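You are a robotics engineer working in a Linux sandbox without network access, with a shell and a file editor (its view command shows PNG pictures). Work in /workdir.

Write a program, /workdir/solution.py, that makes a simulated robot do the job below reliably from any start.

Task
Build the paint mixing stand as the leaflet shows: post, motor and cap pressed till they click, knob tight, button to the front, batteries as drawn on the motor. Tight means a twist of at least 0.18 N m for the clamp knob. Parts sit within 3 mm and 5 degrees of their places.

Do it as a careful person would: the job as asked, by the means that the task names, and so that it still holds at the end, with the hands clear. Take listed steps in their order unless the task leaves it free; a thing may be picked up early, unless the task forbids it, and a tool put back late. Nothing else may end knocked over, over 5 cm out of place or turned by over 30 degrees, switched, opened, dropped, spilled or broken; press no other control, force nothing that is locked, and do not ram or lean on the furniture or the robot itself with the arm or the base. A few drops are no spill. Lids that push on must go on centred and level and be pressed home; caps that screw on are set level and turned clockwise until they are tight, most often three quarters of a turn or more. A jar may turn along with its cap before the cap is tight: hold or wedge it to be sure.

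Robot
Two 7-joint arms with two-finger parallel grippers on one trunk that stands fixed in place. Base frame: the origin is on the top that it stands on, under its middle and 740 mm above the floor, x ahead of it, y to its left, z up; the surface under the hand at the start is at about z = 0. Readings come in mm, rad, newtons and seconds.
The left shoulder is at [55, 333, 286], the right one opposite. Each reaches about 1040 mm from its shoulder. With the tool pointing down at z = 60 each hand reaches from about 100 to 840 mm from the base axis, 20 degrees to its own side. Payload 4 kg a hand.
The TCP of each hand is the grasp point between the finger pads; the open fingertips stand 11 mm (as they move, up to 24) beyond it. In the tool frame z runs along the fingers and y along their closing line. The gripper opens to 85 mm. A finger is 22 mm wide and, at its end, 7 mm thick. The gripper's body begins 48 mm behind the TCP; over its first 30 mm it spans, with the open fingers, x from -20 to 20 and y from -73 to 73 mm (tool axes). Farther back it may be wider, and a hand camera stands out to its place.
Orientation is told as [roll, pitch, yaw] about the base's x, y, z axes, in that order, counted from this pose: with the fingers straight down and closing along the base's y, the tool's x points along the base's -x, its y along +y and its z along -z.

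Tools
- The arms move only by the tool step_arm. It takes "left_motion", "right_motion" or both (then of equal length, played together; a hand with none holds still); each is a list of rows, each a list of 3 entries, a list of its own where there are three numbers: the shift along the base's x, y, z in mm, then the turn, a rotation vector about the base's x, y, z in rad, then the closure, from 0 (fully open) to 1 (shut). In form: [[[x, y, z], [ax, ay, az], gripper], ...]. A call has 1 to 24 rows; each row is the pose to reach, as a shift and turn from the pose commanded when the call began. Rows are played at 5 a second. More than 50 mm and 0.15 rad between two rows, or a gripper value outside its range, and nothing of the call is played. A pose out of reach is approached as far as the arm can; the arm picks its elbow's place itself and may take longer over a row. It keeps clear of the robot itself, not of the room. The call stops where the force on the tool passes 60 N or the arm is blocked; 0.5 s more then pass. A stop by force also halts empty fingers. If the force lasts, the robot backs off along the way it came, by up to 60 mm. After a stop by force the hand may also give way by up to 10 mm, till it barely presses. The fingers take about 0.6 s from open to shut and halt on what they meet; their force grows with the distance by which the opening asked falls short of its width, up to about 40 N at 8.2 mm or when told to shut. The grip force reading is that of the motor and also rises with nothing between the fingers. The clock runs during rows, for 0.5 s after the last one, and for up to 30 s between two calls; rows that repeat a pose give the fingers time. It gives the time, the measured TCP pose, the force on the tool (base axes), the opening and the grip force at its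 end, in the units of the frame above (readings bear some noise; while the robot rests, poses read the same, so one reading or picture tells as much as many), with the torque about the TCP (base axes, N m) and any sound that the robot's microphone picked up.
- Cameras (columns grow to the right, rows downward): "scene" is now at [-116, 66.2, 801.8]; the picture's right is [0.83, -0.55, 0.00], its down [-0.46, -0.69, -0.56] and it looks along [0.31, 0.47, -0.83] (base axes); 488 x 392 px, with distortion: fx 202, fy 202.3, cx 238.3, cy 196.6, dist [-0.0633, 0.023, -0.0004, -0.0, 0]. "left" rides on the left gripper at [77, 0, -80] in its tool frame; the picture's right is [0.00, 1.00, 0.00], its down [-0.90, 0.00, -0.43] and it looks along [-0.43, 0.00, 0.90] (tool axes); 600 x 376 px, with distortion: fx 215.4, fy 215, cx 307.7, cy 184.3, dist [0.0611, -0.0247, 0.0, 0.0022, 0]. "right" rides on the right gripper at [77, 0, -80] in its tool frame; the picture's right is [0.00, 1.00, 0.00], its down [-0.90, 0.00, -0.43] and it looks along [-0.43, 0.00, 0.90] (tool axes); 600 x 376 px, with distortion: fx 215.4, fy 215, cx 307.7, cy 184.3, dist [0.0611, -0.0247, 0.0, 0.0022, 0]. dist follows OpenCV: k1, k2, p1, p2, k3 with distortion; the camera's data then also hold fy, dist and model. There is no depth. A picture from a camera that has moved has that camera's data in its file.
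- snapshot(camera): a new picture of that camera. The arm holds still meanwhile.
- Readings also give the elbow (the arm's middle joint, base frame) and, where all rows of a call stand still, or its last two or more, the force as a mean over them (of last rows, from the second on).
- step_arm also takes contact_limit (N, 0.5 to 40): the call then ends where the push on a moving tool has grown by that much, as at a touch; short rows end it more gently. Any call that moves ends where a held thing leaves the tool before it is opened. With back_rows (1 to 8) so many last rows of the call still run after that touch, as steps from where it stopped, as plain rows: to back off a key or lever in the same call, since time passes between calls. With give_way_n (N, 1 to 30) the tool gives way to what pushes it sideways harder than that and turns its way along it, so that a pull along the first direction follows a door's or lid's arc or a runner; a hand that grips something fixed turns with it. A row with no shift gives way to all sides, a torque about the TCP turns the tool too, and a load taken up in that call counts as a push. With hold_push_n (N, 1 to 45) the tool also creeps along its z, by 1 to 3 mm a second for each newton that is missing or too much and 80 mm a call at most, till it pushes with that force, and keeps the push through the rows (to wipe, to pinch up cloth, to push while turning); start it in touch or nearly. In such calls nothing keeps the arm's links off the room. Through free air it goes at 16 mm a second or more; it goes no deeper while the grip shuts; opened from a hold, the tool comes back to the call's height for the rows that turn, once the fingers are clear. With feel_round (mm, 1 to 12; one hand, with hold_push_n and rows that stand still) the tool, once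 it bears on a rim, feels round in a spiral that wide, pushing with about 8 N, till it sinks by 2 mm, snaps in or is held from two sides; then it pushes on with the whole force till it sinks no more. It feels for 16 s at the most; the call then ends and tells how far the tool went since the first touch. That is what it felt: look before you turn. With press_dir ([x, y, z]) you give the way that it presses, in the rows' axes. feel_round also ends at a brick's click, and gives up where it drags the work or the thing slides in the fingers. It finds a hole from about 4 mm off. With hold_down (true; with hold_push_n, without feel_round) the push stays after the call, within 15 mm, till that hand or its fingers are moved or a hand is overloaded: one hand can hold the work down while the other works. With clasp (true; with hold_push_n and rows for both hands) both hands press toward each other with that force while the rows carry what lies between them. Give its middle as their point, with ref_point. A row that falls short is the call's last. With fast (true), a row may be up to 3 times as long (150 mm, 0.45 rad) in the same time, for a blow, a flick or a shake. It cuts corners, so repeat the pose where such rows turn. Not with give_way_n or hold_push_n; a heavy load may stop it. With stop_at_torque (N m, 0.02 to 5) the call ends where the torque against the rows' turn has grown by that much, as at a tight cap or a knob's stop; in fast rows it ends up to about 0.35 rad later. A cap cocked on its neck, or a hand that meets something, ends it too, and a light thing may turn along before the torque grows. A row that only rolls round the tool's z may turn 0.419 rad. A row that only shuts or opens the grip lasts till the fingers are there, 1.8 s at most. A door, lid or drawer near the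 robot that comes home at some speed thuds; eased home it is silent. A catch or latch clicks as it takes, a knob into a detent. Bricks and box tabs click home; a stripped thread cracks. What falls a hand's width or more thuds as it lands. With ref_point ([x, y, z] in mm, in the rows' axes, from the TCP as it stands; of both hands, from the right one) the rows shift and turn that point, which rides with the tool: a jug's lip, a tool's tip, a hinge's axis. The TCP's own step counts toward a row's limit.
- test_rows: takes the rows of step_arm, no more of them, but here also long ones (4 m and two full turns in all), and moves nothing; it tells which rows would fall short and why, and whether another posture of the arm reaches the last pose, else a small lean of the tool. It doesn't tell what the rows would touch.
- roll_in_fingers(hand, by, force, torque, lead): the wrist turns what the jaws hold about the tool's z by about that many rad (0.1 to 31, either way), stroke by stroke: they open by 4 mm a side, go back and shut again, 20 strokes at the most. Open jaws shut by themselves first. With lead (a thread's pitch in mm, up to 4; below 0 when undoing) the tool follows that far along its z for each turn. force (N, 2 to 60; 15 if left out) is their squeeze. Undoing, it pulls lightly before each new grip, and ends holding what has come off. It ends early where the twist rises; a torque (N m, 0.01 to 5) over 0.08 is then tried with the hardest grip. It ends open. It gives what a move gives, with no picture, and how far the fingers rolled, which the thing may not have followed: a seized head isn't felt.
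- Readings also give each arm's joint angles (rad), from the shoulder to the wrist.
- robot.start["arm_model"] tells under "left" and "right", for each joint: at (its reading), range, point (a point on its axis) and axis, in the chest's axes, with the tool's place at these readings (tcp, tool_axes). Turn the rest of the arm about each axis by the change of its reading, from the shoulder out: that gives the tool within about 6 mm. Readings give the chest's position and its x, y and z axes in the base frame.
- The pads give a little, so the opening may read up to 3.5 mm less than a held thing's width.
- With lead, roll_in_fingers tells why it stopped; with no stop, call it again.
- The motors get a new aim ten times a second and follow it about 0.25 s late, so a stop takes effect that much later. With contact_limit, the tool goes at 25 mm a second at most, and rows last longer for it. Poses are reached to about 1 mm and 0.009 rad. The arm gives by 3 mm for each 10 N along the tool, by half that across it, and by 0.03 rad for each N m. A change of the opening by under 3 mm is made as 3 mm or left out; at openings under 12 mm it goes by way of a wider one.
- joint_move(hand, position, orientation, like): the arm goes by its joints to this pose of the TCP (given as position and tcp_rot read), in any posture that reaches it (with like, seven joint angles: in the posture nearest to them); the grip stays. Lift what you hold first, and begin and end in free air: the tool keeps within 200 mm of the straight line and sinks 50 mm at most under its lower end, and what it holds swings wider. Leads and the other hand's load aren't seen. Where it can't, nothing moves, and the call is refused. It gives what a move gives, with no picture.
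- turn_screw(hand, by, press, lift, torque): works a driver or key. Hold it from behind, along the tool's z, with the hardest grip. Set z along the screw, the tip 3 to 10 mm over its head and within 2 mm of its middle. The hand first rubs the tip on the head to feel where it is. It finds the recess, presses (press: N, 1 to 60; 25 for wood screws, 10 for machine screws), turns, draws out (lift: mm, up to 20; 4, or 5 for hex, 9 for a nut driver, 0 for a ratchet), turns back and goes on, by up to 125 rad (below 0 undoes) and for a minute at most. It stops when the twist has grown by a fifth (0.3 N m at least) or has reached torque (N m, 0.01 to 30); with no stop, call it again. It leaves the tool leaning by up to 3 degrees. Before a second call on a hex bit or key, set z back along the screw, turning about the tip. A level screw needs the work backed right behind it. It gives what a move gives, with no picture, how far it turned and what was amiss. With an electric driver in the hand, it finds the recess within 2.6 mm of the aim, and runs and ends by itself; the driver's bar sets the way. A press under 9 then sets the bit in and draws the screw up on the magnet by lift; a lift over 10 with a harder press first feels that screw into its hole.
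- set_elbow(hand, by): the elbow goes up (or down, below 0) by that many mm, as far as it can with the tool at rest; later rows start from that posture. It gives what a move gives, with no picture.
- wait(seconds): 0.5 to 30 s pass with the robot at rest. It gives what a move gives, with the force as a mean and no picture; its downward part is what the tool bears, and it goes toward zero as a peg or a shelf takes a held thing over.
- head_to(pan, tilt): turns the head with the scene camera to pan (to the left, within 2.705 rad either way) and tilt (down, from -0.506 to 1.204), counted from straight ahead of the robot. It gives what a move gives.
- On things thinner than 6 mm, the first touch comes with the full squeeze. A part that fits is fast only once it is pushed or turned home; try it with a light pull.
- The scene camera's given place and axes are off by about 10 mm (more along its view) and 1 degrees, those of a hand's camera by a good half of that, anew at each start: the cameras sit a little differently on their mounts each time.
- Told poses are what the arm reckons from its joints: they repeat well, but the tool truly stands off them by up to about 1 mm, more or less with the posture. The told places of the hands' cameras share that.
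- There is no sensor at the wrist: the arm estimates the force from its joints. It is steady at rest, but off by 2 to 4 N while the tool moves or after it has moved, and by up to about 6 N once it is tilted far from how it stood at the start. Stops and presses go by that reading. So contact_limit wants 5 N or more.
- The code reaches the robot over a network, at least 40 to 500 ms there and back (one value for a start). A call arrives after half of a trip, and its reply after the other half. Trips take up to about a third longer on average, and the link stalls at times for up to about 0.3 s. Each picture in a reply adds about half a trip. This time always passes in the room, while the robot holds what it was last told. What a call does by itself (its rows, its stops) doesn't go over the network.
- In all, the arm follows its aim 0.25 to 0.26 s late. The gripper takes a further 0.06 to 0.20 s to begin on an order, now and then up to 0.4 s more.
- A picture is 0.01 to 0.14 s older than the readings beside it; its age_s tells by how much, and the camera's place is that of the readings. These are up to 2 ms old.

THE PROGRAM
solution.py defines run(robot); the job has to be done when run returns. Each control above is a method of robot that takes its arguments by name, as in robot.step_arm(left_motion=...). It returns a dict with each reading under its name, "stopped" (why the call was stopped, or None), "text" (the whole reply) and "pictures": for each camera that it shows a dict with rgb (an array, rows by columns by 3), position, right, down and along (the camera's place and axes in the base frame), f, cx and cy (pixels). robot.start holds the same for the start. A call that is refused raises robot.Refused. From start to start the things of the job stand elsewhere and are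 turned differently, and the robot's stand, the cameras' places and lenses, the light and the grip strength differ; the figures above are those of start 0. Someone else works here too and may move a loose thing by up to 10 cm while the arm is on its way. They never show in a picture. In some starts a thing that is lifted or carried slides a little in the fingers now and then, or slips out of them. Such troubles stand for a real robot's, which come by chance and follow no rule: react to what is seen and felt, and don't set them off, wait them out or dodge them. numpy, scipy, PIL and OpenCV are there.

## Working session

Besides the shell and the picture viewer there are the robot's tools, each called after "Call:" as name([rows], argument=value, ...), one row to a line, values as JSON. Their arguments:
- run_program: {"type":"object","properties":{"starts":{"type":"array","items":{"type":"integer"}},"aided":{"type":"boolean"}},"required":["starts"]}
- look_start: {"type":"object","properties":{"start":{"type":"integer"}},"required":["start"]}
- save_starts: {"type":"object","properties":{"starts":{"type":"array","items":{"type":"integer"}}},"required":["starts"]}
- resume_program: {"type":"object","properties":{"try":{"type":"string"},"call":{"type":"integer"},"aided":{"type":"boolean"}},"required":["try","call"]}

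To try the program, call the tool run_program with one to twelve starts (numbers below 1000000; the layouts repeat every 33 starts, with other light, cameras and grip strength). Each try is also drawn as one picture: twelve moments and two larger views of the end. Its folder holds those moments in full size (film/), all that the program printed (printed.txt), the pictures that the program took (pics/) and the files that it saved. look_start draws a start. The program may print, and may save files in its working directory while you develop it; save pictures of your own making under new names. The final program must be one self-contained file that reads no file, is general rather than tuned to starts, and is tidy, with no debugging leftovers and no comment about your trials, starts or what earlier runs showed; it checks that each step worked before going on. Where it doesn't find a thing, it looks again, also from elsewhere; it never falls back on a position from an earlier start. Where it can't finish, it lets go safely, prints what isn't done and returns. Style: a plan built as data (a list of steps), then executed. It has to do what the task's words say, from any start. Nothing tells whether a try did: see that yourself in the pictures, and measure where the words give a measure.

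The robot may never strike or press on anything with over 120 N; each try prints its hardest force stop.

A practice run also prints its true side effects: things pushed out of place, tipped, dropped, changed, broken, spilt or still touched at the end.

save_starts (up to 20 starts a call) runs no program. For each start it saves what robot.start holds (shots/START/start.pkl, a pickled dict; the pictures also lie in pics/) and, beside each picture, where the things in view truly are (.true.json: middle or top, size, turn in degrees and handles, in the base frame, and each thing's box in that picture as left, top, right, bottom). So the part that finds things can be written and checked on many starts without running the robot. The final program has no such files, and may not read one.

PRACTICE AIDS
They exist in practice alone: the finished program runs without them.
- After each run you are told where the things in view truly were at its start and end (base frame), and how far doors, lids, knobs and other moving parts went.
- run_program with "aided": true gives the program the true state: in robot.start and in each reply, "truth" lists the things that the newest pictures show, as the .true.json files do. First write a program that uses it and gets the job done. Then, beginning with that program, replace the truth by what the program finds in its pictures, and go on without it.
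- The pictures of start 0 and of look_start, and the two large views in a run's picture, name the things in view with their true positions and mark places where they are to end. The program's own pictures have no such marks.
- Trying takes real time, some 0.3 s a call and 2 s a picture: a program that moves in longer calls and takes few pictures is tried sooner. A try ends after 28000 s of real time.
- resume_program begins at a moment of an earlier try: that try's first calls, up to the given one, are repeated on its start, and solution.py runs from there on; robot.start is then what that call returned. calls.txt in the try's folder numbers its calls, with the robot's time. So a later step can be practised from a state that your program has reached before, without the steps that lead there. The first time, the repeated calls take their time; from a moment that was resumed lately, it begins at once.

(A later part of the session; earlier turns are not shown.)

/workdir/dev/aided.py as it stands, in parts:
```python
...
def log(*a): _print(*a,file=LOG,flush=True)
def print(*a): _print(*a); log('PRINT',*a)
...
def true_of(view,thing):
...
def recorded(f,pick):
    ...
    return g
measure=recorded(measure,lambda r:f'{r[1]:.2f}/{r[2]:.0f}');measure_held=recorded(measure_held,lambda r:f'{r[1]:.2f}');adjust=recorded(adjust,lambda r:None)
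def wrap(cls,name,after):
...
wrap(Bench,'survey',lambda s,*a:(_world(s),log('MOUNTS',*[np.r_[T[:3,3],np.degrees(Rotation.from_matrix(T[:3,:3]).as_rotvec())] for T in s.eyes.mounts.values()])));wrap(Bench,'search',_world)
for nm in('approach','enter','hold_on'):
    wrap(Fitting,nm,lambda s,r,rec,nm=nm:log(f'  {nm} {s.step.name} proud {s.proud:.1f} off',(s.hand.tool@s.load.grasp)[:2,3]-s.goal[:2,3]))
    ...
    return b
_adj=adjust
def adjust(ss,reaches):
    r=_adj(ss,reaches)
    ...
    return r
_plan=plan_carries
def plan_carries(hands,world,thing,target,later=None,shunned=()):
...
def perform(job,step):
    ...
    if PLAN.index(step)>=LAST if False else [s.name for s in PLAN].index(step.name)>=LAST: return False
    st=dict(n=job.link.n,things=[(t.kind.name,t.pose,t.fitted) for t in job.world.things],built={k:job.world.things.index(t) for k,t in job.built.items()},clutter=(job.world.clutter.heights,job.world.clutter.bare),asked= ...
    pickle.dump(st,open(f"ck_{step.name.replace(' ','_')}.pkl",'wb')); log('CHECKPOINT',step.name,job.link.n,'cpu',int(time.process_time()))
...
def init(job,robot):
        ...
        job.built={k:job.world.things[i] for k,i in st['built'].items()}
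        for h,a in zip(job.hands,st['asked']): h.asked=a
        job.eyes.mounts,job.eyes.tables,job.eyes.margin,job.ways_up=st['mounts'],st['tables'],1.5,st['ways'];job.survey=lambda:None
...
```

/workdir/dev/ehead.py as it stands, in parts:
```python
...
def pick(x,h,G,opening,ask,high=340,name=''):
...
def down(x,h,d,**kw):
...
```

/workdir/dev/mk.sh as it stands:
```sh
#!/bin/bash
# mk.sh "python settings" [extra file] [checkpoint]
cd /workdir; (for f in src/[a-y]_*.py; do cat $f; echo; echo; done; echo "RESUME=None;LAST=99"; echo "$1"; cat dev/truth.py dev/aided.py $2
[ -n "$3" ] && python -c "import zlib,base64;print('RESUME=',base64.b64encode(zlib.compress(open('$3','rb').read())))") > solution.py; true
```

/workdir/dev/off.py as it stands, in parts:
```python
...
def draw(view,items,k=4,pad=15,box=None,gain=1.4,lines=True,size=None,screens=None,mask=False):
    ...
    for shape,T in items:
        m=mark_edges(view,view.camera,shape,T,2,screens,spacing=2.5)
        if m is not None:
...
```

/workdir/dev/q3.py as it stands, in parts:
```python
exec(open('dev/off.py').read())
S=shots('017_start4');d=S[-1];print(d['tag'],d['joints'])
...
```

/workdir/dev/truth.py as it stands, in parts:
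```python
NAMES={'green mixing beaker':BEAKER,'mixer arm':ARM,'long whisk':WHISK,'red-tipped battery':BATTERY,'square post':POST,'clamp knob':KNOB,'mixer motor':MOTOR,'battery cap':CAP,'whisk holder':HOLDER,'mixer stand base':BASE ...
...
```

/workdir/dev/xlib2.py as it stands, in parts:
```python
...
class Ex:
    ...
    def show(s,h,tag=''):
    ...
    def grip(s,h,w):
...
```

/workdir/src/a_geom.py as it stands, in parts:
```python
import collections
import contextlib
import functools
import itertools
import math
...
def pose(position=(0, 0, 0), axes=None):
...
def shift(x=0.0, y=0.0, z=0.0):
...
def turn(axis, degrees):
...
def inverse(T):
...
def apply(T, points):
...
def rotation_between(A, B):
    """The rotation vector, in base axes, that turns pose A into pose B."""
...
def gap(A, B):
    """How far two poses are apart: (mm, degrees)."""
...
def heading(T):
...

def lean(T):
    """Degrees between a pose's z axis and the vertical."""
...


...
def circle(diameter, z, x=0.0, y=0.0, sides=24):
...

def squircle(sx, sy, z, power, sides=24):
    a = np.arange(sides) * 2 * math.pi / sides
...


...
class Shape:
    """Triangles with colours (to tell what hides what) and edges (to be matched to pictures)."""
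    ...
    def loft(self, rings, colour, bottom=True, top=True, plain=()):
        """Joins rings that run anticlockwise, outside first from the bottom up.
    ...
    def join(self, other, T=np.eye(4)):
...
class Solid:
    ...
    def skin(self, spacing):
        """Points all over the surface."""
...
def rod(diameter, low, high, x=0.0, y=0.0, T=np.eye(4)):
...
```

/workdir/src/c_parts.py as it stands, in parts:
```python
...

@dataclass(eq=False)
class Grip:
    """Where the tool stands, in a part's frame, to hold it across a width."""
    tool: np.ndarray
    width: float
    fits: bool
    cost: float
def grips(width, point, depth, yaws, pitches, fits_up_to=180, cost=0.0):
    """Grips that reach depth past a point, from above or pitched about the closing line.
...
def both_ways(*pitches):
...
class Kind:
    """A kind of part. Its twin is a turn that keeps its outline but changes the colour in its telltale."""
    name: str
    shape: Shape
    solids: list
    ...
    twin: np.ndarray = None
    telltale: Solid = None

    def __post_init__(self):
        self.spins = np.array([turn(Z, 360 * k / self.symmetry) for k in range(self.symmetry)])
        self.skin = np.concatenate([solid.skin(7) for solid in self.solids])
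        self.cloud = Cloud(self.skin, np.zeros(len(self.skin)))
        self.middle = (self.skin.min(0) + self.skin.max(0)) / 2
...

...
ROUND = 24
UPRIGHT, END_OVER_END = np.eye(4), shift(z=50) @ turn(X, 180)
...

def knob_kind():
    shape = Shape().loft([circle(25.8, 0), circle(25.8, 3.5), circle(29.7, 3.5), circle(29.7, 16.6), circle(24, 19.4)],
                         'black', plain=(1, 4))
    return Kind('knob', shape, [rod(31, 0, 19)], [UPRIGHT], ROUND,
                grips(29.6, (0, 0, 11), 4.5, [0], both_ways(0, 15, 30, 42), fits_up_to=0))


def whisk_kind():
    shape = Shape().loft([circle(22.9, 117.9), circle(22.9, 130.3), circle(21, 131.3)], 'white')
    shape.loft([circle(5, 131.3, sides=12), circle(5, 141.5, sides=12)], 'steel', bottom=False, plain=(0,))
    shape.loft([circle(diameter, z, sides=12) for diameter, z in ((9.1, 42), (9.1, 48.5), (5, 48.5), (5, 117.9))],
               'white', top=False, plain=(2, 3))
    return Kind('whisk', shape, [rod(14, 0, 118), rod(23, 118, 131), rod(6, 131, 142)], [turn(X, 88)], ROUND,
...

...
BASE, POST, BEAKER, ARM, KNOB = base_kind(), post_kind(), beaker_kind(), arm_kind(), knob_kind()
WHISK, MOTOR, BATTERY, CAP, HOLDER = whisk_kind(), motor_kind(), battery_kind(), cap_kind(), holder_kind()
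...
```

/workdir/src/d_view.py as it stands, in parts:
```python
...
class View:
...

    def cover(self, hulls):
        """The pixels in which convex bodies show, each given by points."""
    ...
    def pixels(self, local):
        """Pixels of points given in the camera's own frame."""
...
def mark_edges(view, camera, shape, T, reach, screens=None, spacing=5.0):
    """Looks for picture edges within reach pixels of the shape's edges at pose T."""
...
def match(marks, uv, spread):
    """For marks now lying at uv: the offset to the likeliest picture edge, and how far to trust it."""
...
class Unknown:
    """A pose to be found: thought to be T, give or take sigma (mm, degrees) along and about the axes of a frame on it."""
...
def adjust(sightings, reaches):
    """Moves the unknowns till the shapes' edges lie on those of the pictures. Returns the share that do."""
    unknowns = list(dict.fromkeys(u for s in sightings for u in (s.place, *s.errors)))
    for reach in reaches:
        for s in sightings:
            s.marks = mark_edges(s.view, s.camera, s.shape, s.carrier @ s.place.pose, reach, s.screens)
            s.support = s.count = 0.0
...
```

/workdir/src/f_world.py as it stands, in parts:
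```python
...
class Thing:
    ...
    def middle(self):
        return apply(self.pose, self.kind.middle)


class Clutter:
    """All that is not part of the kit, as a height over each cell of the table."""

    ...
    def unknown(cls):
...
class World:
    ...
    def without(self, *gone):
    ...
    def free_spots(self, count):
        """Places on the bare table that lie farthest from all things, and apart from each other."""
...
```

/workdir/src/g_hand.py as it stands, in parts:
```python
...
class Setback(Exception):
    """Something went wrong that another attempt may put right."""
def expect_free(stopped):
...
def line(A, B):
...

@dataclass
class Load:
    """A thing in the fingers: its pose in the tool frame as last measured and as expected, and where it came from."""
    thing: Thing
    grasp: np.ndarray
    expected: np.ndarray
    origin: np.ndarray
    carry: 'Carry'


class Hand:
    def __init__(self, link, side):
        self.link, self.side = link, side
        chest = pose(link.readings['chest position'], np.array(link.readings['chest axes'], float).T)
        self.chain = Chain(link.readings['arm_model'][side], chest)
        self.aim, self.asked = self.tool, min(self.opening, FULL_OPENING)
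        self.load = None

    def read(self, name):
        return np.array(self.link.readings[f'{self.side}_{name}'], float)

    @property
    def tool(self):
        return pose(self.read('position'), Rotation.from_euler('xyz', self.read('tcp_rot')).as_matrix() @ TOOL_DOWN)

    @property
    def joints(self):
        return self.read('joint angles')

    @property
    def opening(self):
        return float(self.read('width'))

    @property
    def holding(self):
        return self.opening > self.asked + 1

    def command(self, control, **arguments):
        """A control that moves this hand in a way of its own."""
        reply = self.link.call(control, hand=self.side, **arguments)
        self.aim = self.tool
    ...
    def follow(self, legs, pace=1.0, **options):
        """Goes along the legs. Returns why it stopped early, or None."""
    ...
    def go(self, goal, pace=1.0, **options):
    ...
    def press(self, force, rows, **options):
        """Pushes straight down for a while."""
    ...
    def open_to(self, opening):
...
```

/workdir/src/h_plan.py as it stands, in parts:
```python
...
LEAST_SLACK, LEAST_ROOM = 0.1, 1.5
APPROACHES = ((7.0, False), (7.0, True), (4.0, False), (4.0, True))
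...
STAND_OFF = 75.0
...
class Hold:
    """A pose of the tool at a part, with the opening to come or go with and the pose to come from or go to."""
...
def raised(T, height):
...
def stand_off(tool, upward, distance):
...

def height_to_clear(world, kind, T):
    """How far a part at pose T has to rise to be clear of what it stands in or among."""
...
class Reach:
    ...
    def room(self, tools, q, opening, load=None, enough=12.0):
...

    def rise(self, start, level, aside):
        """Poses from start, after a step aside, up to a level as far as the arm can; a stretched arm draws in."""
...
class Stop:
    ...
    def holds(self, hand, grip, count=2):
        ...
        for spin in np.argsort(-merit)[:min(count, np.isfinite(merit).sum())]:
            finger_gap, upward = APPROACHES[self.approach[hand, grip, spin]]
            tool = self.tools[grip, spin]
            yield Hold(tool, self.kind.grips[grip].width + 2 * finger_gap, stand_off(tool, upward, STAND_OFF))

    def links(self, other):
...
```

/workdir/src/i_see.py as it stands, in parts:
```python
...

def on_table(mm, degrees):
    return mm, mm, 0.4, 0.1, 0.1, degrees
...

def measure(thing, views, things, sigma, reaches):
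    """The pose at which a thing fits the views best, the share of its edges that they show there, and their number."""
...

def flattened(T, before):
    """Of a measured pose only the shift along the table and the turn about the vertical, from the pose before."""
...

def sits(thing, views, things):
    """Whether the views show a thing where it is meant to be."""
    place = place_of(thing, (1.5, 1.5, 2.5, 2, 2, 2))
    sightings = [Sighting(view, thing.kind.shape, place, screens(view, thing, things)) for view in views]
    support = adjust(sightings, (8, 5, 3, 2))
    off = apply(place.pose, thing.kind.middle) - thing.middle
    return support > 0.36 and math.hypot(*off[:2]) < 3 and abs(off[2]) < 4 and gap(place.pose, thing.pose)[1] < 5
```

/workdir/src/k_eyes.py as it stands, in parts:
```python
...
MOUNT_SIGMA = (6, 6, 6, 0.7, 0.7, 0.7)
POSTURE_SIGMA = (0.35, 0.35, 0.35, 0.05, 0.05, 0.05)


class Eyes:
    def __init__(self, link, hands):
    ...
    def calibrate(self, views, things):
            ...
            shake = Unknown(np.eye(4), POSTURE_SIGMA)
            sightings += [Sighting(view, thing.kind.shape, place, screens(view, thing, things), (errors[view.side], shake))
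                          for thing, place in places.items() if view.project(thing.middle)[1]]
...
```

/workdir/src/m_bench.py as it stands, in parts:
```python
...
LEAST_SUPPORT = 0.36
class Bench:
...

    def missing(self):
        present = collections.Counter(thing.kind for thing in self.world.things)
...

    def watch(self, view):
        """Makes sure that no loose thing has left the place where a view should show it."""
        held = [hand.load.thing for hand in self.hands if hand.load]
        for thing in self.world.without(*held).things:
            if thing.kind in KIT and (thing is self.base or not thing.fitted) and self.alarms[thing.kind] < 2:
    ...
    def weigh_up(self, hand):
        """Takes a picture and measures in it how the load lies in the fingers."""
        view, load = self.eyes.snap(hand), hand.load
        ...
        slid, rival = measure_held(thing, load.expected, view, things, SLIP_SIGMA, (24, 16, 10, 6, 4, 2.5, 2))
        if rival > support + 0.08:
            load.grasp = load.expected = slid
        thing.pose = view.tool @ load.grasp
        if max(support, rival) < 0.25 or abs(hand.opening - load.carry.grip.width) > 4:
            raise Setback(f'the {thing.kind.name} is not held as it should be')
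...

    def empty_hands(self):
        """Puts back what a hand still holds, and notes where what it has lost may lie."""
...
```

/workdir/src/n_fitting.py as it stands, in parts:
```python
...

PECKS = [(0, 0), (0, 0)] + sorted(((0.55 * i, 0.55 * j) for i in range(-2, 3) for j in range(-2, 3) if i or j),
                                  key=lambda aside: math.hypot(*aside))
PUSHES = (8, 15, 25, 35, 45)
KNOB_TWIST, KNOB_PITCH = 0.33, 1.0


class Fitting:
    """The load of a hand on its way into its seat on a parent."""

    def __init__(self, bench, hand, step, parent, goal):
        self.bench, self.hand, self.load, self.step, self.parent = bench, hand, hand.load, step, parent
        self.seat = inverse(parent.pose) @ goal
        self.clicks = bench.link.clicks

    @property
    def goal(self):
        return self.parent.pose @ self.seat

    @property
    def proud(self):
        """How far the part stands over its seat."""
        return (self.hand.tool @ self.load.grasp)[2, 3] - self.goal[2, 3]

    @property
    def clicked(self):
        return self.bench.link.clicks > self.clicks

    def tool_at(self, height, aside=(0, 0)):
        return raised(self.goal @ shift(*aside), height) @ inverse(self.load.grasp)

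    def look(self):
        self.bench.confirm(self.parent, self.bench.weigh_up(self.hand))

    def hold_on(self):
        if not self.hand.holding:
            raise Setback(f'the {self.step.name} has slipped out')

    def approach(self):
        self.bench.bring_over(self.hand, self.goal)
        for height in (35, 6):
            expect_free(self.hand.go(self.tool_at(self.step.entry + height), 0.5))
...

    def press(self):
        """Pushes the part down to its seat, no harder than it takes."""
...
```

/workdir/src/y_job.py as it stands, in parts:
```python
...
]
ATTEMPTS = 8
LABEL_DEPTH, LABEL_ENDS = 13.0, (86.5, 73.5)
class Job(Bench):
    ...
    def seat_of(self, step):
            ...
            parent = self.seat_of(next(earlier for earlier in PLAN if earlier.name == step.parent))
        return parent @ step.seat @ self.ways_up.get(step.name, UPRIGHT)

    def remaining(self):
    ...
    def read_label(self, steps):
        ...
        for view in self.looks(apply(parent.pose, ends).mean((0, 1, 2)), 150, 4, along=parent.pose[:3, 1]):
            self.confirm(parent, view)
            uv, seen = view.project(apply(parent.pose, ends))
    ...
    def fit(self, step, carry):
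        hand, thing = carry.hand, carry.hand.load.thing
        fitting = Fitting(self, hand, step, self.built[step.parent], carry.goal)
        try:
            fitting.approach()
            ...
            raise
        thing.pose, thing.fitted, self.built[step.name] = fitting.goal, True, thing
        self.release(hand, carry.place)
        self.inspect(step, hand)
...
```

```bash
cd /workdir; cp -r src /tmp/src_bak2; python - <<'E'
import re
def sub(path, old, new, count=1):
    s=open(path).read()
    assert s.count(old)>=1, (path, old[:60])
    assert count!=1 or s.count(old)==1, (path, 'many', old[:60])
    open(path,'w').write(s.replace(old,new))
open('dev/ed.py','w').write('''def sub(path, old, new, count=1):
    path=__import__('glob').glob('/workdir/src/'+path+'_*.py')[0] if len(path)==1 else path
    s=open(path).read()
    assert s.count(old)>=1, (path, old[:70])
    assert count!=1 or s.count(old)==1, (path, 'many', old[:70])
    open(path,'w').write(s.replace(old,new))
def between(path, start, end, new):
    path=__import__('glob').glob('/workdir/src/'+path+'_*.py')[0] if len(path)==1 else path
    s=open(path).read()
    assert s.count(start)==1,(path,start,s.count(start))
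    i=s.index(start);j=s.index(end,i+1) if end else len(s)
    open(path,'w').write(s[:i]+new+s[j:])
''')
exec(open('dev/ed.py').read())

sub('a','''def squircle(''','''def hexalobe(diameter, depth, z, sides=36):
    a = np.arange(sides) * 2 * math.pi / sides
    r = diameter / 2 + depth * np.cos(6 * a)
    return np.c_[r * np.cos(a), r * np.sin(a), np.full(sides, float(z))]


def squircle(''')
sub('a','''def lean(T):''','''def upright(T):
    """The same place and heading, without any lean."""
    return shift(*T[:3, 3]) @ turn(Z, heading(T))


def lean(T):''')
sub('c','''    """A kind of part. Its twin is a turn that keeps its outline but changes the colour in its telltale."""''',
'''    """A kind of part. Its twin is a turn that keeps its outline but changes the colour in its telltale.

    Its guises are the shapes in which it may show at one pose: a knurled part is handled as a round one."""''')
sub('c','''    telltale: Solid = None

    def __post_init__(self):
''','''    telltale: Solid = None
    guises: list = None

    def __post_init__(self):
        self.guises = self.guises or [self.shape]
''')
between('c','def knob_kind():','def whisk_kind','''def knob_kind():
    def shape(lobes):
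        foot = Shape().loft([circle(25.5, 0), circle(25.5, 5.7)], 'black', top=False, plain=(1,))
        sizes = ((30.4, 5.7), (30.4, 16), (28.9, 17.3), (25.4, 17.9))
        return foot.loft([hexalobe(diameter, lobes, z) for diameter, z in sizes], 'black')

    return Kind('knob', shape(0), [rod(31, 0, 19)], [UPRIGHT], ROUND,
                grips(30.2, (0, 0, 11), 4.5, [0], both_ways(0, 15, 30, 42), fits_up_to=0),
                guises=[Shape().join(shape(0.72), turn(Z, yaw)) for yaw in range(0, 60, 12)])


''')

sub('d','''    def cover(self, hulls):''','''    def block_out(self, hulls):
        """Gives up the pixels in and round convex bodies."""
        self.blocked = self.blocked | ndimage.binary_dilation(self.cover(hulls), iterations=5)

    def cover(self, hulls):''')
between('d','@dataclass\nclass Sighting:','def adjust(','''@dataclass
class Sighting:
    """A shape in a view. Its pose is that of the places, one upon the other, seen from the carrier.

    The errors are unknown moves of the camera."""
    view: View
    shape: Shape
    places: tuple
    screens: np.ndarray = None
    errors: tuple = ()
    carrier: np.ndarray = field(default_factory=lambda: np.eye(4))
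    marks: Marks = None
    support: float = 0.0
    count: float = 0.0

    @property
    def camera(self):
        return chained(self.errors, self.view.camera)

    def linearise(self, spread):
        """The marks' offsets from the picture's edges, their weights, and their slopes for each unknown."""
        marks, from_carrier = self.marks, inverse(self.camera) @ self.carrier
        local = apply(chained(self.places, from_carrier), marks.points)
        uv = self.view.pixels(local)
        across = np.einsum('ikj,ij->ik', self.view.pixels(local[:, None] + 0.01 * np.eye(3)) - uv[:, None],
                           marks.normal) / 0.01
        slopes = []
        for k, place in enumerate(self.places):
            frame = chained(self.places[:k], from_carrier) @ place.frame
            slopes.append(np.c_[across @ frame[:3, :3], np.cross(local - frame[:3, 3], across) @ frame[:3, :3]] * place.scale)
        slopes += [-np.c_[across, np.cross(local, across)] * error.scale for error in self.errors]
        offset, trust = match(marks, uv, spread)
        self.support, self.count = marks.weight @ match(marks, uv, 0.8)[1], marks.weight.sum()
        return offset, marks.weight * trust / max(spread, 0.6) ** 2, np.concatenate(slopes, 1)


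''')
sub('d','''@dataclass
class Sighting:''','''def chained(unknowns, start=np.eye(4)):
    return functools.reduce(np.matmul, [unknown.pose for unknown in unknowns], start)


@dataclass
class Sighting:''')
sub('d','(s.place, *s.errors)','s.places + s.errors',2)
sub('d','s.carrier @ s.place.pose','chained(s.places, s.carrier)')
sub('k','Sighting(view, thing.kind.shape, place, screens(view, thing, things), (errors[view.side], shake))',
 'Sighting(view, thing.kind.shape, (place,), screens(view, thing, things), (errors[view.side], shake))')
sub('k','''POSTURE_SIGMA = (0.35, 0.35, 0.35, 0.05, 0.05, 0.05)
''','')
sub('f','''@dataclass(eq=False)
class Thing:
    kind: Kind
    pose: np.ndarray
    fitted: bool = False
''','''@dataclass
class Joint:
    """How a fitted thing sits on its parent: at a seat, with some play (mm, degrees) about a pivot of its own."""
    parent: 'Thing'
    seat: np.ndarray
    pivot: np.ndarray
    play: tuple


@dataclass(eq=False)
class Thing:
    kind: Kind
    pose: np.ndarray
    fitted: bool = False
    joint: Joint = None
''')
sub('f','''        return apply(self.pose, self.kind.middle)
''','''        return apply(self.pose, self.kind.middle)

    def hulls(self):
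        return [apply(self.pose, solid.skin(10)) for solid in self.kind.solids]
''')
sub('i','''def on_table(mm, degrees):''','''POSTURE_SIGMA = (0.35, 0.35, 0.35, 0.05, 0.05, 0.05)


def on_table(mm, degrees):''')
between('i','def measure(thing','def flattened','''def best_guise(thing, views, things, start, reaches, carrier=np.eye(4)):
    """The pose, seen from the carrier, at which a thing fits best; the share of its edges shown there; their number."""
    fits = []
    for shape in thing.kind.guises:
        place = copy.copy(start)
        sightings = [Sighting(view, shape, (place,), screens(view, thing, things), carrier=carrier) for view in views]
        support = adjust(sightings, reaches)
        fits.append((place.pose, support, sum(sighting.count for sighting in sightings)))
    return max(fits, key=lambda fit: fit[1])


def measure(thing, views, things, sigma, reaches):
    """The best fit of a thing that rests on the table."""
    T, support, count = best_guise(thing, views, things, place_of(thing, sigma), reaches)
    return flattened(T, thing.pose), support, count


def measure_held(thing, grasp, view, things, sigma, reaches):
    """The best fit of a thing in the fingers: its pose in the tool frame, and the share of its edges shown."""
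    return best_guise(thing, [view], things, Unknown(grasp, sigma, inverse(grasp)), reaches, view.tool)[:2]


def measure_stand(base, views, things, sigma, reaches):
    """The poses of the base and of all that is fitted on it, and the share of their edges that the views show."""
    places = {base: (place_of(base, sigma),)}

    def places_of(thing):
        if thing not in places:
            joint = thing.joint
            places[thing] = places_of(joint.parent) + (Unknown(joint.seat, joint.play, shift(*joint.pivot)),)
        return places[thing]

    sightings = []
    for view in views:
        shake = Unknown(np.eye(4), POSTURE_SIGMA)
        sightings += [Sighting(view, thing.kind.shape, places_of(thing), screens(view, thing, things), (shake,))
                      for thing in things if thing.fitted]
    support = adjust(sightings, reaches)
    footing = flattened(places[base][0].pose, base.pose)
    return {thing: chained(chain[1:], footing) for thing, chain in places.items()}, support


''')
between('i','def sits(thing',None,'''def sits(thing, views, things):
    """Whether the views show a fitted thing in its seat."""
    pivot = thing.joint.pivot
    T, support, _ = best_guise(thing, views, things, Unknown(thing.pose, (1.5, 1.5, 2.5, 2, 2, 2), shift(*pivot)), (8, 5, 3, 2))
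    off = apply(T, pivot) - apply(thing.pose, pivot)
    return support > 0.36 and math.hypot(*off[:2]) < 3 and abs(off[2]) < 4 and gap(T, thing.pose)[1] < 6.5
''')
sub('a','import contextlib\n','import contextlib\nimport copy\n')

# bench
sub('m','''    def watch(self, view):''','''    def confirm_stand(self, views):
        """Measures the base and all that is fitted on it anew; it is lost if it is not there."""
        things = self.world.without(*self.loads()).things
        poses, support = measure_stand(self.base, views, things, on_table(1.5, 1), (8, 5, 3, 2, 2))
        if support < 0.5:
            far, rival = measure_stand(self.base, views, things, on_table(8, 6), (24, 16, 10, 6, 4, 2.5, 2))
            if rival > support + 0.12:
                poses, support = far, rival
        if support < LEAST_SUPPORT / (1 + self.alarms[BASE] / 2):
            self.lose(self.base, 'the stand is not where it was')
        for thing, T in poses.items():
            thing.pose = T

    def watch(self, view):''')
sub('m','''        held = [hand.load.thing for hand in self.hands if hand.load]
        for thing in self.world.without(*held).things:''','''        for thing in self.world.without(*self.loads()).things:''')
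sub('m','''    def missing(self):''','''    def loads(self):
        return [hand.load.thing for hand in self.hands if hand.load]

    def missing(self):''')
sub('m','''        if rival > support + 0.08:
            load.grasp = load.expected = slid
        thing.pose = view.tool @ load.grasp
''','''        if rival > support + (0.12 if support < 0.45 else 0.2):
            load.grasp = load.expected = slid
        thing.pose = view.tool @ load.grasp
        view.block_out(thing.hulls())
''')
sub('m','''        """Takes a picture and measures in it how the load lies in the fingers."""''','''        """Measures how the load lies in the fingers. Returns the picture taken, with the load blocked out."""''')
between('m','    def empty_hands(self):',None,'''    def set_aside(self, hand):
        """Puts the load back where it came from or, if the hand has no room there, on a free spot."""
        load, reach = hand.load, self.reach(hand)
        kind, spun = load.thing.kind, pose(axes=load.origin[:3, :3])
        rest = max(kind.rests, key=lambda rest: rest[2, :3] @ spun[2, :3])
        goals = [load.origin @ spin for spin in kind.spins]
        goals += [shift(*spot) @ turn(Z, yaw) @ rest for spot in reach.world.free_spots(8) for yaw in range(0, 360, 30)]
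        tools = np.array(goals) @ inverse(load.grasp)
        merit, approach = np.array([reach.rate(kind, goal, tool[None], np.array([load.carry.grip.width]))
                                    for goal, tool in zip(goals, tools)])[..., 0].T
        merit[:kind.symmetry] += 2
        merit[0] += 1
        best = int(np.argmax(merit))
        hold = hold_at(tools[best], load.carry.grip.width, int(approach[best]))
        self.put_down(hand, goals[best], hold, checks=False)

    def empty_hands(self):
        """Puts down what a hand still holds, and notes where what it has lost may lie."""
        for hand in self.hands:
            load = hand.load
            if load and hand.holding:
                self.set_aside(hand)
            elif load:
                hand.load, load.thing.pose = None, hand.tool @ load.grasp
                self.world.things.remove(load.thing)
                self.astray.append(load.thing)
                hand.open_to(load.carry.pick.opening)
''')
sub('h','''            finger_gap, upward = APPROACHES[self.approach[hand, grip, spin]]
            tool = self.tools[grip, spin]
            yield Hold(tool, self.kind.grips[grip].width + 2 * finger_gap, stand_off(tool, upward, STAND_OFF))
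''','''            yield hold_at(self.tools[grip, spin], self.kind.grips[grip].width, self.approach[hand, grip, spin])
''')
sub('h','''def height_to_clear(''','''def hold_at(tool, width, approach):
    finger_gap, upward = APPROACHES[approach]
    return Hold(tool, width + 2 * finger_gap, stand_off(tool, upward, STAND_OFF))


def height_to_clear(''')
sub('h','''    def rise(self, start''','''    def allows(self, tools, opening, load=None, room=LEAST_ROOM):
        """Whether the hand reaches all these poses with some room to spare."""
        q, slack = self.slack(tools)
        return slack.min() > 0.05 and self.room(tools, q, opening, load).min() > room

    def rise(self, start''')

# fitting
between('n','PECKS =','    def press(self):','''PECKS = [(0, 0), (0, 0)] + sorted(((0.55 * i, 0.55 * j) for i in range(-2, 3) for j in range(-2, 3) if i or j),
                                  key=lambda aside: math.hypot(*aside))
PUSHES = (8, 15, 25, 35, 45)
KNOB_TWIST, KNOB_PITCH = 0.33, 1.0


class Fitting:
    """The load of a hand on its way into the seat of a step."""

    def __init__(self, job, hand, step):
        self.job, self.hand, self.load, self.step = job, hand, hand.load, step
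        self.spin = inverse(job.seat_of(step)) @ hand.load.carry.goal
        self.clicks = job.link.clicks

    @property
    def goal(self):
        return self.job.seat_of(self.step) @ self.spin

    @property
    def proud(self):
        """How far the part stands over its seat."""
        return (self.hand.tool @ self.load.grasp)[2, 3] - self.goal[2, 3]

    @property
    def clicked(self):
        return self.job.link.clicks > self.clicks

    def tool_at(self, height, aside=(0, 0)):
        return raised(self.goal @ shift(*aside), height) @ inverse(self.load.grasp)

    def hold_on(self):
        if not self.hand.holding:
            raise Setback(f'the {self.step.name} has slipped out')

    def check_grasp(self):
        """Makes sure that the part, as it now lies in the fingers, can still be fitted."""
        askew = gap(self.load.grasp, inverse(self.load.carry.grip.tool))[1]
        tools = np.array([self.tool_at(height) for height in (0, self.step.entry, self.step.entry + 35)])
        if askew > self.step.askew or not self.job.reach(self.hand).allows(tools, self.hand.opening, room=-1.5):
            raise Setback(f'the {self.step.name} has shifted in the fingers')

    def aim(self):
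        """Measures the seat from both sides of the part and from just over it."""
        job, hand, views = self.job, self.hand, []
        over = self.tool_at(self.step.entry + 35)
        expect_free(hand.go(over, 0.5))
        for side in (1, -1):
            for aside in (over @ shift(y=side * distance) for distance in (40, 22)):
                if job.reach(hand).allows(line(over, aside), hand.opening, (self.step.kind, self.load.grasp), 8):
                    expect_free(hand.go(aside, 0.5))
                    views.append(job.weigh_up(hand))
                    break
        job.confirm_stand(views or [job.weigh_up(hand)])
        self.check_grasp()
        over, near = (self.tool_at(self.step.entry + height) for height in (35, 7))
        expect_free(hand.follow([line(hand.aim, over), line(over, near)], 0.5))
        job.confirm_stand(views + [job.weigh_up(hand)])
        self.check_grasp()

    def approach(self):
        self.check_grasp()
        self.job.bring_over(self.hand, self.goal)
        self.aim()
        self.clicks = self.job.link.clicks

    def enter(self):
        """Lowers the part till its seat guides it; where it meets a rim, it feels round or pecks for the way in."""
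        hand, step = self.hand, self.step
        rim = step.entry
        for k, aside in enumerate(PECKS):
            expect_free(hand.go(self.tool_at(rim + 3, aside), 0.2))
            if k in (1, 10):
                self.aim()
                expect_free(hand.go(self.tool_at(rim + 3, aside), 0.2))
            for height, pace in ((min(rim, step.guided) - 1, 0.05), (-1.5, 0.07)):
                if hand.go(self.tool_at(height, aside), pace, contact_limit=6):
                    break
            self.hold_on()
            if self.proud > step.guided:
                hand.press(12, 5, feel_round=3) if step.feel else hand.press(7, 5)
                self.hold_on()
            if self.proud <= step.guided or self.clicked:
                return
            rim = min(self.proud, step.entry + 2)
            if step.feel and k > 3:
                break
        raise Setback(f'the {step.name} does not find its way in')

''')
between('y','@dataclass\nclass Step:','ATTEMPTS =','''@dataclass
class Step:
    """A part, its seat on an earlier part, and how it is made fast there.

    It can first meet a rim at entry mm over its seat, and is guided from guided mm down. It meets its seat at its
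    pivot, with some play. It may lie askew in the fingers by so many degrees. With feel it may be rubbed on a rim to
    find its way in. With drawn, its parent's label tells which way up it goes."""
    name: str
    kind: Kind
    parent: str
    seat: np.ndarray
    finish: Callable
    entry: float
    guided: float
    pivot: tuple = (0, 0, 0)
    play: tuple = (0.25, 0.25, 0.3, 0.4, 0.4, 0.5)
    askew: float = 15.0
    push: float = 45.0
    feel: bool = False
    drawn: bool = False


PLAN = [
    Step('post', POST, 'base', shift(-60, 0, 18), Fitting.click, entry=30, guided=25, pivot=(0, 0, 15)),
    Step('beaker', BEAKER, 'base', shift(40, 0, 18), Fitting.press, entry=8, guided=4, push=8,
         play=(1, 1, 0.3, 0.2, 0.2, 0.1)),
    Step('arm', ARM, 'post', shift(50.3, 0, 110), Fitting.press, entry=26, guided=12.5, push=15,
         pivot=(-50.3, 0, 0), play=(0.3, 0.3, 0.5, 1, 3, 1.5)),
    Step('knob', KNOB, 'post', shift(0, 0, 124.3), Fitting.tighten, entry=12, guided=8.5, askew=4),
    Step('whisk', WHISK, 'arm', shift(49.5, 0, -97.5), Fitting.press, entry=118, guided=8, push=15,
         pivot=(0, 0, 118), play=(1, 1, 0.5, 1, 1, 0.1)),
    Step('motor', MOTOR, 'arm', shift(49.5, 0, 14.3), Fitting.click, entry=30, guided=4, feel=True, askew=6,
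         play=(0.3, 0.3, 0.4, 0.6, 0.6, 1.5)),
    Step('left battery', BATTERY, 'motor', shift(-8.3, 0, 64.3), Fitting.press, entry=38, guided=28, push=35,
         pivot=(0, 0, 38), drawn=True),
    Step('right battery', BATTERY, 'motor', shift(8.3, 0, 64.3), Fitting.press, entry=38, guided=28, push=35,
         pivot=(0, 0, 38), drawn=True),
    Step('cap', CAP, 'motor', shift(0, 0, 93.5), Fitting.click, entry=21, guided=5.5, feel=True, askew=6),
]
''')
sub('y','''        return parent @ step.seat @ self.ways_up.get(step.name, UPRIGHT)
''','''        pivot = shift(*step.pivot)
        return upright(parent @ step.seat @ pivot) @ inverse(pivot) @ self.ways_up.get(step.name, UPRIGHT)
''')
sub('y','self.confirm(parent, view)','self.confirm_stand([view])')
sub('y','''        fitting = Fitting(self, hand, step, self.built[step.parent], carry.goal)
''','''        fitting = Fitting(self, hand, step)
''')
sub('y','''        thing.pose, thing.fitted, self.built[step.name] = fitting.goal, True, thing
''','''        way_up = self.ways_up.get(step.name, UPRIGHT)
        thing.joint = Joint(self.built[step.parent], step.seat @ way_up, apply(inverse(way_up), step.pivot), step.play)
        thing.pose, thing.fitted, self.built[step.name] = self.seat_of(step), True, thing
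''')

# dev aids
p='dev/aided.py'
sub(p,"adjust=recorded(adjust,lambda r:None)","measure_stand=recorded(measure_stand,lambda r:f'{r[1]:.2f}')")
between(p,'_adj=adjust','_plan=plan_carries','''_bg=best_guise
def best_guise(thing,views,*a,**k):
    r=_bg(thing,views,*a,**k)
    if sys._getframe(1).f_code.co_name=='sits':
        pv=thing.joint.pivot;log(f'  [{views[-1].n}] SITS {thing.kind.name} {r[1]:.2f}/{r[2]:.0f}',apply(r[0],pv)-apply(thing.pose,pv),np.degrees(rotation_between(thing.pose,r[0])),true_of(views[-1],thing))
    return r
def _stand(s,r,rec,views):
    out=[]
    for t in s.world.things:
        c=[x for v in views for x in v.truth or [] if NAMES.get(x['name']) is t.kind]
        if t.fitted and t.kind in (BASE,POST,ARM,MOTOR):
            if c: out+=[t.kind.name,np.r_[t.middle[:2]-c[-1]['centre'][:2],(heading(t.pose)-c[-1]['yaw']+45)%90-45],f"l{lean(t.pose):.1f}/{c[-1]['tilt']}"]
            else: out+=[t.kind.name,t.middle[:2],f'y{heading(t.pose):.1f} l{lean(t.pose):.1f}']
    log(f'  [{views[-1].n}] STAND',len(views),*rec,*out)
wrap(Bench,'confirm_stand',_stand)
''')
sub(p,"for nm in('approach','enter','hold_on'):","for nm in('enter','hold_on'):")
sub(p,"ways=job.ways_up)","ways=job.ways_up)")
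sub(p,"        for h,a in zip(job.hands,st['asked'])","""        for sp in PLAN:
            if sp.name in job.built:
                w=st['ways'].get(sp.name,UPRIGHT);job.built[sp.name].joint=Joint(job.built[sp.parent],sp.seat@w,apply(inverse(w),sp.pivot),sp.play)
        for h,a in zip(job.hands,st['asked'])""")
sub('dev/off.py',"m=mark_edges(view,view.camera,shape,T,2,screens,spacing=2.5)","m=mark_edges(view,view.camera,shape,T,2,screens,spacing=2.5)")
E
cat > dev/q4.py <<'E'
exec(open('dev/off.py').read())
# stand fit on the pictures of earlier fittings
for run in ('017_start1','017_start22'):
  for v in load(run):
    L=v.d['load']
    if not L or 'weigh_up' not in v.tag: continue
    T=v.things;held=[t for t in T if t.kind.name==L[0] and not t.fitted];held=min(held,key=lambda t:np.linalg.norm(t.middle-v.tool[:3,3]));held.pose=v.tool@L[1]
    base=[t for t in T if t.kind is BASE][0]
    if np.linalg.norm(base.middle[:2]-v.tool[:2,3])>70: continue
    v.block_out(held.hulls());T=[t for t in T if t is not held];B={'base':base}
    for sp in PLAN:
        c=[t for t in T if t.fitted and t.kind is sp.kind and t not in B.values()]
        if c: t=c[0];w=UPRIGHT if t.pose[2,2]>0 else END_OVER_END;t.joint=Joint(B[sp.parent],sp.seat@w,apply(inverse(w),sp.pivot),sp.play);B[sp.name]=t;t.pose=B[sp.parent].pose@t.joint.seat
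    t0=time.time();P,s=measure_stand(base,[v],T,on_table(1.5,1),(8,5,3,2,2));out=[]
    for t,X in P.items():
        c=[x for x in v.truth if NAMES.get(x['name']) is t.kind]
        if c and t.kind in (BASE,POST,ARM,MOTOR): out+=[t.kind.name,np.round(np.r_[apply(X,t.kind.middle)[:2]-c[0]['centre'][:2],(heading(X)-c[0]['yaw']+45)%90-45],1),f"l{lean(X):.1f}/{c[0]['tilt']}"]
    print(v.n,L[0],'%.2f %.1fs'%(s,time.time()-t0),*out)
E
python dev/q4.py
```

```text
23 post 0.81 0.0s base [-1.   1.7 -0.2] l0.0/0
24 post 0.79 0.0s base [-0.9  1.8 -0.4] l0.0/0
29 beaker 0.73 0.0s base [ 0.1  1.7 -0.2] l0.0/0 post [ 0.2  0.7 -0.2] l0.0/0
30 beaker 0.68 0.0s base [ 0.4  1.8 -0.2] l0.0/0 post [ 0.6  0.8 -0.2] l0.0/0
35 arm 0.71 0.0s base [0.6 0.5 0.1] l0.0/0 post [ 0.1 -0.5  0.1] l0.3/0
36 arm 0.72 0.0s base [ 0.1 -0.5 -0.2] l0.0/0 post [ 0.3 -1.3 -0.2] l0.2/0
41 knob 0.84 0.1s base [0.6 1.3 0.5] l0.0/0 post [-0.3  0.4  0.4] l0.2/0 arm [-0.6  0.8  0. ] l3.1/3
42 knob 0.80 0.1s base [-0.2  1.9  0.3] l0.0/0 post [-0.9  0.8  0.2] l0.2/0 arm [-1.1  1.  -0.2] l3.3/3
47 whisk 0.83 0.1s base [-0.4 -0.8  0.2] l0.0/0 post [-0.8 -0.8  0.2] l0.2/0 arm [-0.2 -1.  -0.3] l0.6/0
48 whisk 0.83 0.1s base [-0.6 -0.8  0.2] l0.0/0 post [-1.1 -0.8  0.2] l0.2/0 arm [-0.7 -1.  -0.3] l1.5/0
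63 motor 0.74 0.1s base [0.  0.9 0.7] l0.0/0 post [-1.2  0.8  0.6] l0.3/0 arm [-0.4  0.4 -0.1] l1.6/0
64 motor 0.75 0.1s base [0.2 0.8 0.6] l0.0/0 post [-1.   0.7  0.4] l0.4/0 arm [-0.7  0.5 -0.6] l1.7/0
70 battery 0.76 0.1s base [-1.   0.9  0.2] l0.0/0 post [-1.2  1.   0.2] l0.1/0 arm [-0.3  1.  -0.4] l0.4/0 motor [ 0.5  0.9 -0.4] l0.5/0
71 battery 0.76 0.1s base [-0.8  0.8  0. ] l0.0/0 post [-0.7  0.9  0. ] l0.1/0 arm [ 0.2  0.7 -0.3] l0.4/0 motor [ 0.9  0.8 -0.5] l0.3/0
76 battery 0.82 0.1s base [ 0.1 -0.6  0.1] l0.0/0 post [-0.4 -0.4  0. ] l0.4/0 arm [-0.2 -0.6 -0.5] l0.2/0 motor [ 0.7 -0.1 -0.3] l0.4/0
77 battery 0.84 0.1s base [ 0.2 -0.8  0.2] l0.0/0 post [-0.3 -0.6  0.1] l0.3/0 arm [ 0.  -0.7 -0.5] l0.4/0 motor [ 0.9 -0.1 -0. ] l0.4/0
82 cap 0.78 0.1s base [-0.   0.8  0.2] l0.0/0 post [-0.5  0.6  0.1] l0.2/0 arm [-0.1  0.2 -0.4] l0.1/0 motor [ 0.7  0.6 -0.4] l0.2/0
83 cap 0.81 0.1s base [-0.3  0.2  0.2] l0.0/0 post [-0.7  0.2  0.2] l0.1/0 arm [-0.2 -0.1 -0.4] l0.2/0 motor [ 0.5  0.5 -0.1] l0.1/0Traceback (most recent call last):
  File "/workdir/dev/q4.py", line 4, in <module>
    for v in load(run):
             ~~~~^^^^^
  File "<string>", line 29, in load
  File "/workdir/src/d_view.py", line 26, in mount
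    pads, links, body = gripper(round(min(self.opening, FULL_OPENING)))
                        ~~~~~~~^^^^^^^^^^^^^^^^^^^^^^^^^^^^^^^^^^^^^^^^
  File "/workdir/src/b_body.py", line 35, in gripper
    links += [finger_link(np.multiply(a, (side, 1)), np.multiply(b, (side, 1)), *size) for a, b, *size in bars]
              ~~~~~~~~~~~^^^^^^^^^^^^^^^^^^^^^^^^^^^^^^^^^^^^^^^^^^^^^^^^^^^^^^^^^^^^^
  File "/workdir/src/b_body.py", line 18, in finger_link
    T = shift(0, *start) @ turn(X, -math.degrees(math.atan2(dy, dz)))
                           ~~~~^^^^^^^^^^^^^^^^^^^^^^^^^^^^^^^^^^^^^^
  File "/workdir/src/a_geom.py", line 41, in turn
    return pose(axes=cv2.Rodrigues(np.asarray(axis, float) * math.radians(degrees))[0])
                     ~~~~~~~~~~~~~^^^^^^^^^^^^^^^^^^^^^^^^^^^^^^^^^^^^^^^^^^^^^^^^^
cv2.error: OpenCV(4.12.0) /io/opencv/modules/calib3d/src/calibration_base.cpp:131: error: (-2:Unspecified error) in function 'void cv::Rodrigues(cv::InputArray, cv::OutputArray, cv::OutputArray)'
> Input matrix must be 1x3 or 3x1 for a rotation vector, or 3x3 for a rotation matrix:
>     '((srcSz == Size(3, 1) || srcSz == Size(1, 3)) && srccn == 1) || (srcSz == Size(1, 1) && srccn == 3) || (srcSz == Size(3, 3) && srccn == 1)'
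> where
>     'srcSz' is [4 x 4]
```

```bash
cd /workdir; dev/mk.sh ""; python -c "import ast;ast.parse(open('solution.py').read())"; cat > dev/sum.sh <<'E'
#!/bin/bash
# sum.sh NNN : short summary of a run
for d in $(ls -d /workdir/runs/$1_start* | sort -V); do echo "== $(basename $d) $(grep -h '^#' $d/log.txt | tail -1 | cut -d' ' -f1,2) $(tail -1 $d/log.txt | cut -c1-40)"; grep -h "^PRINT\|REFUSED\|LOGERR" $d/log.txt | cut -c7-130 | uniq -c | sed 's/^ *//' | head -${2:-12}; grep -A30 Traceback $d/printed.txt | tail -4; done
E
chmod +x dev/sum.sh
```

```text
(no output)
```

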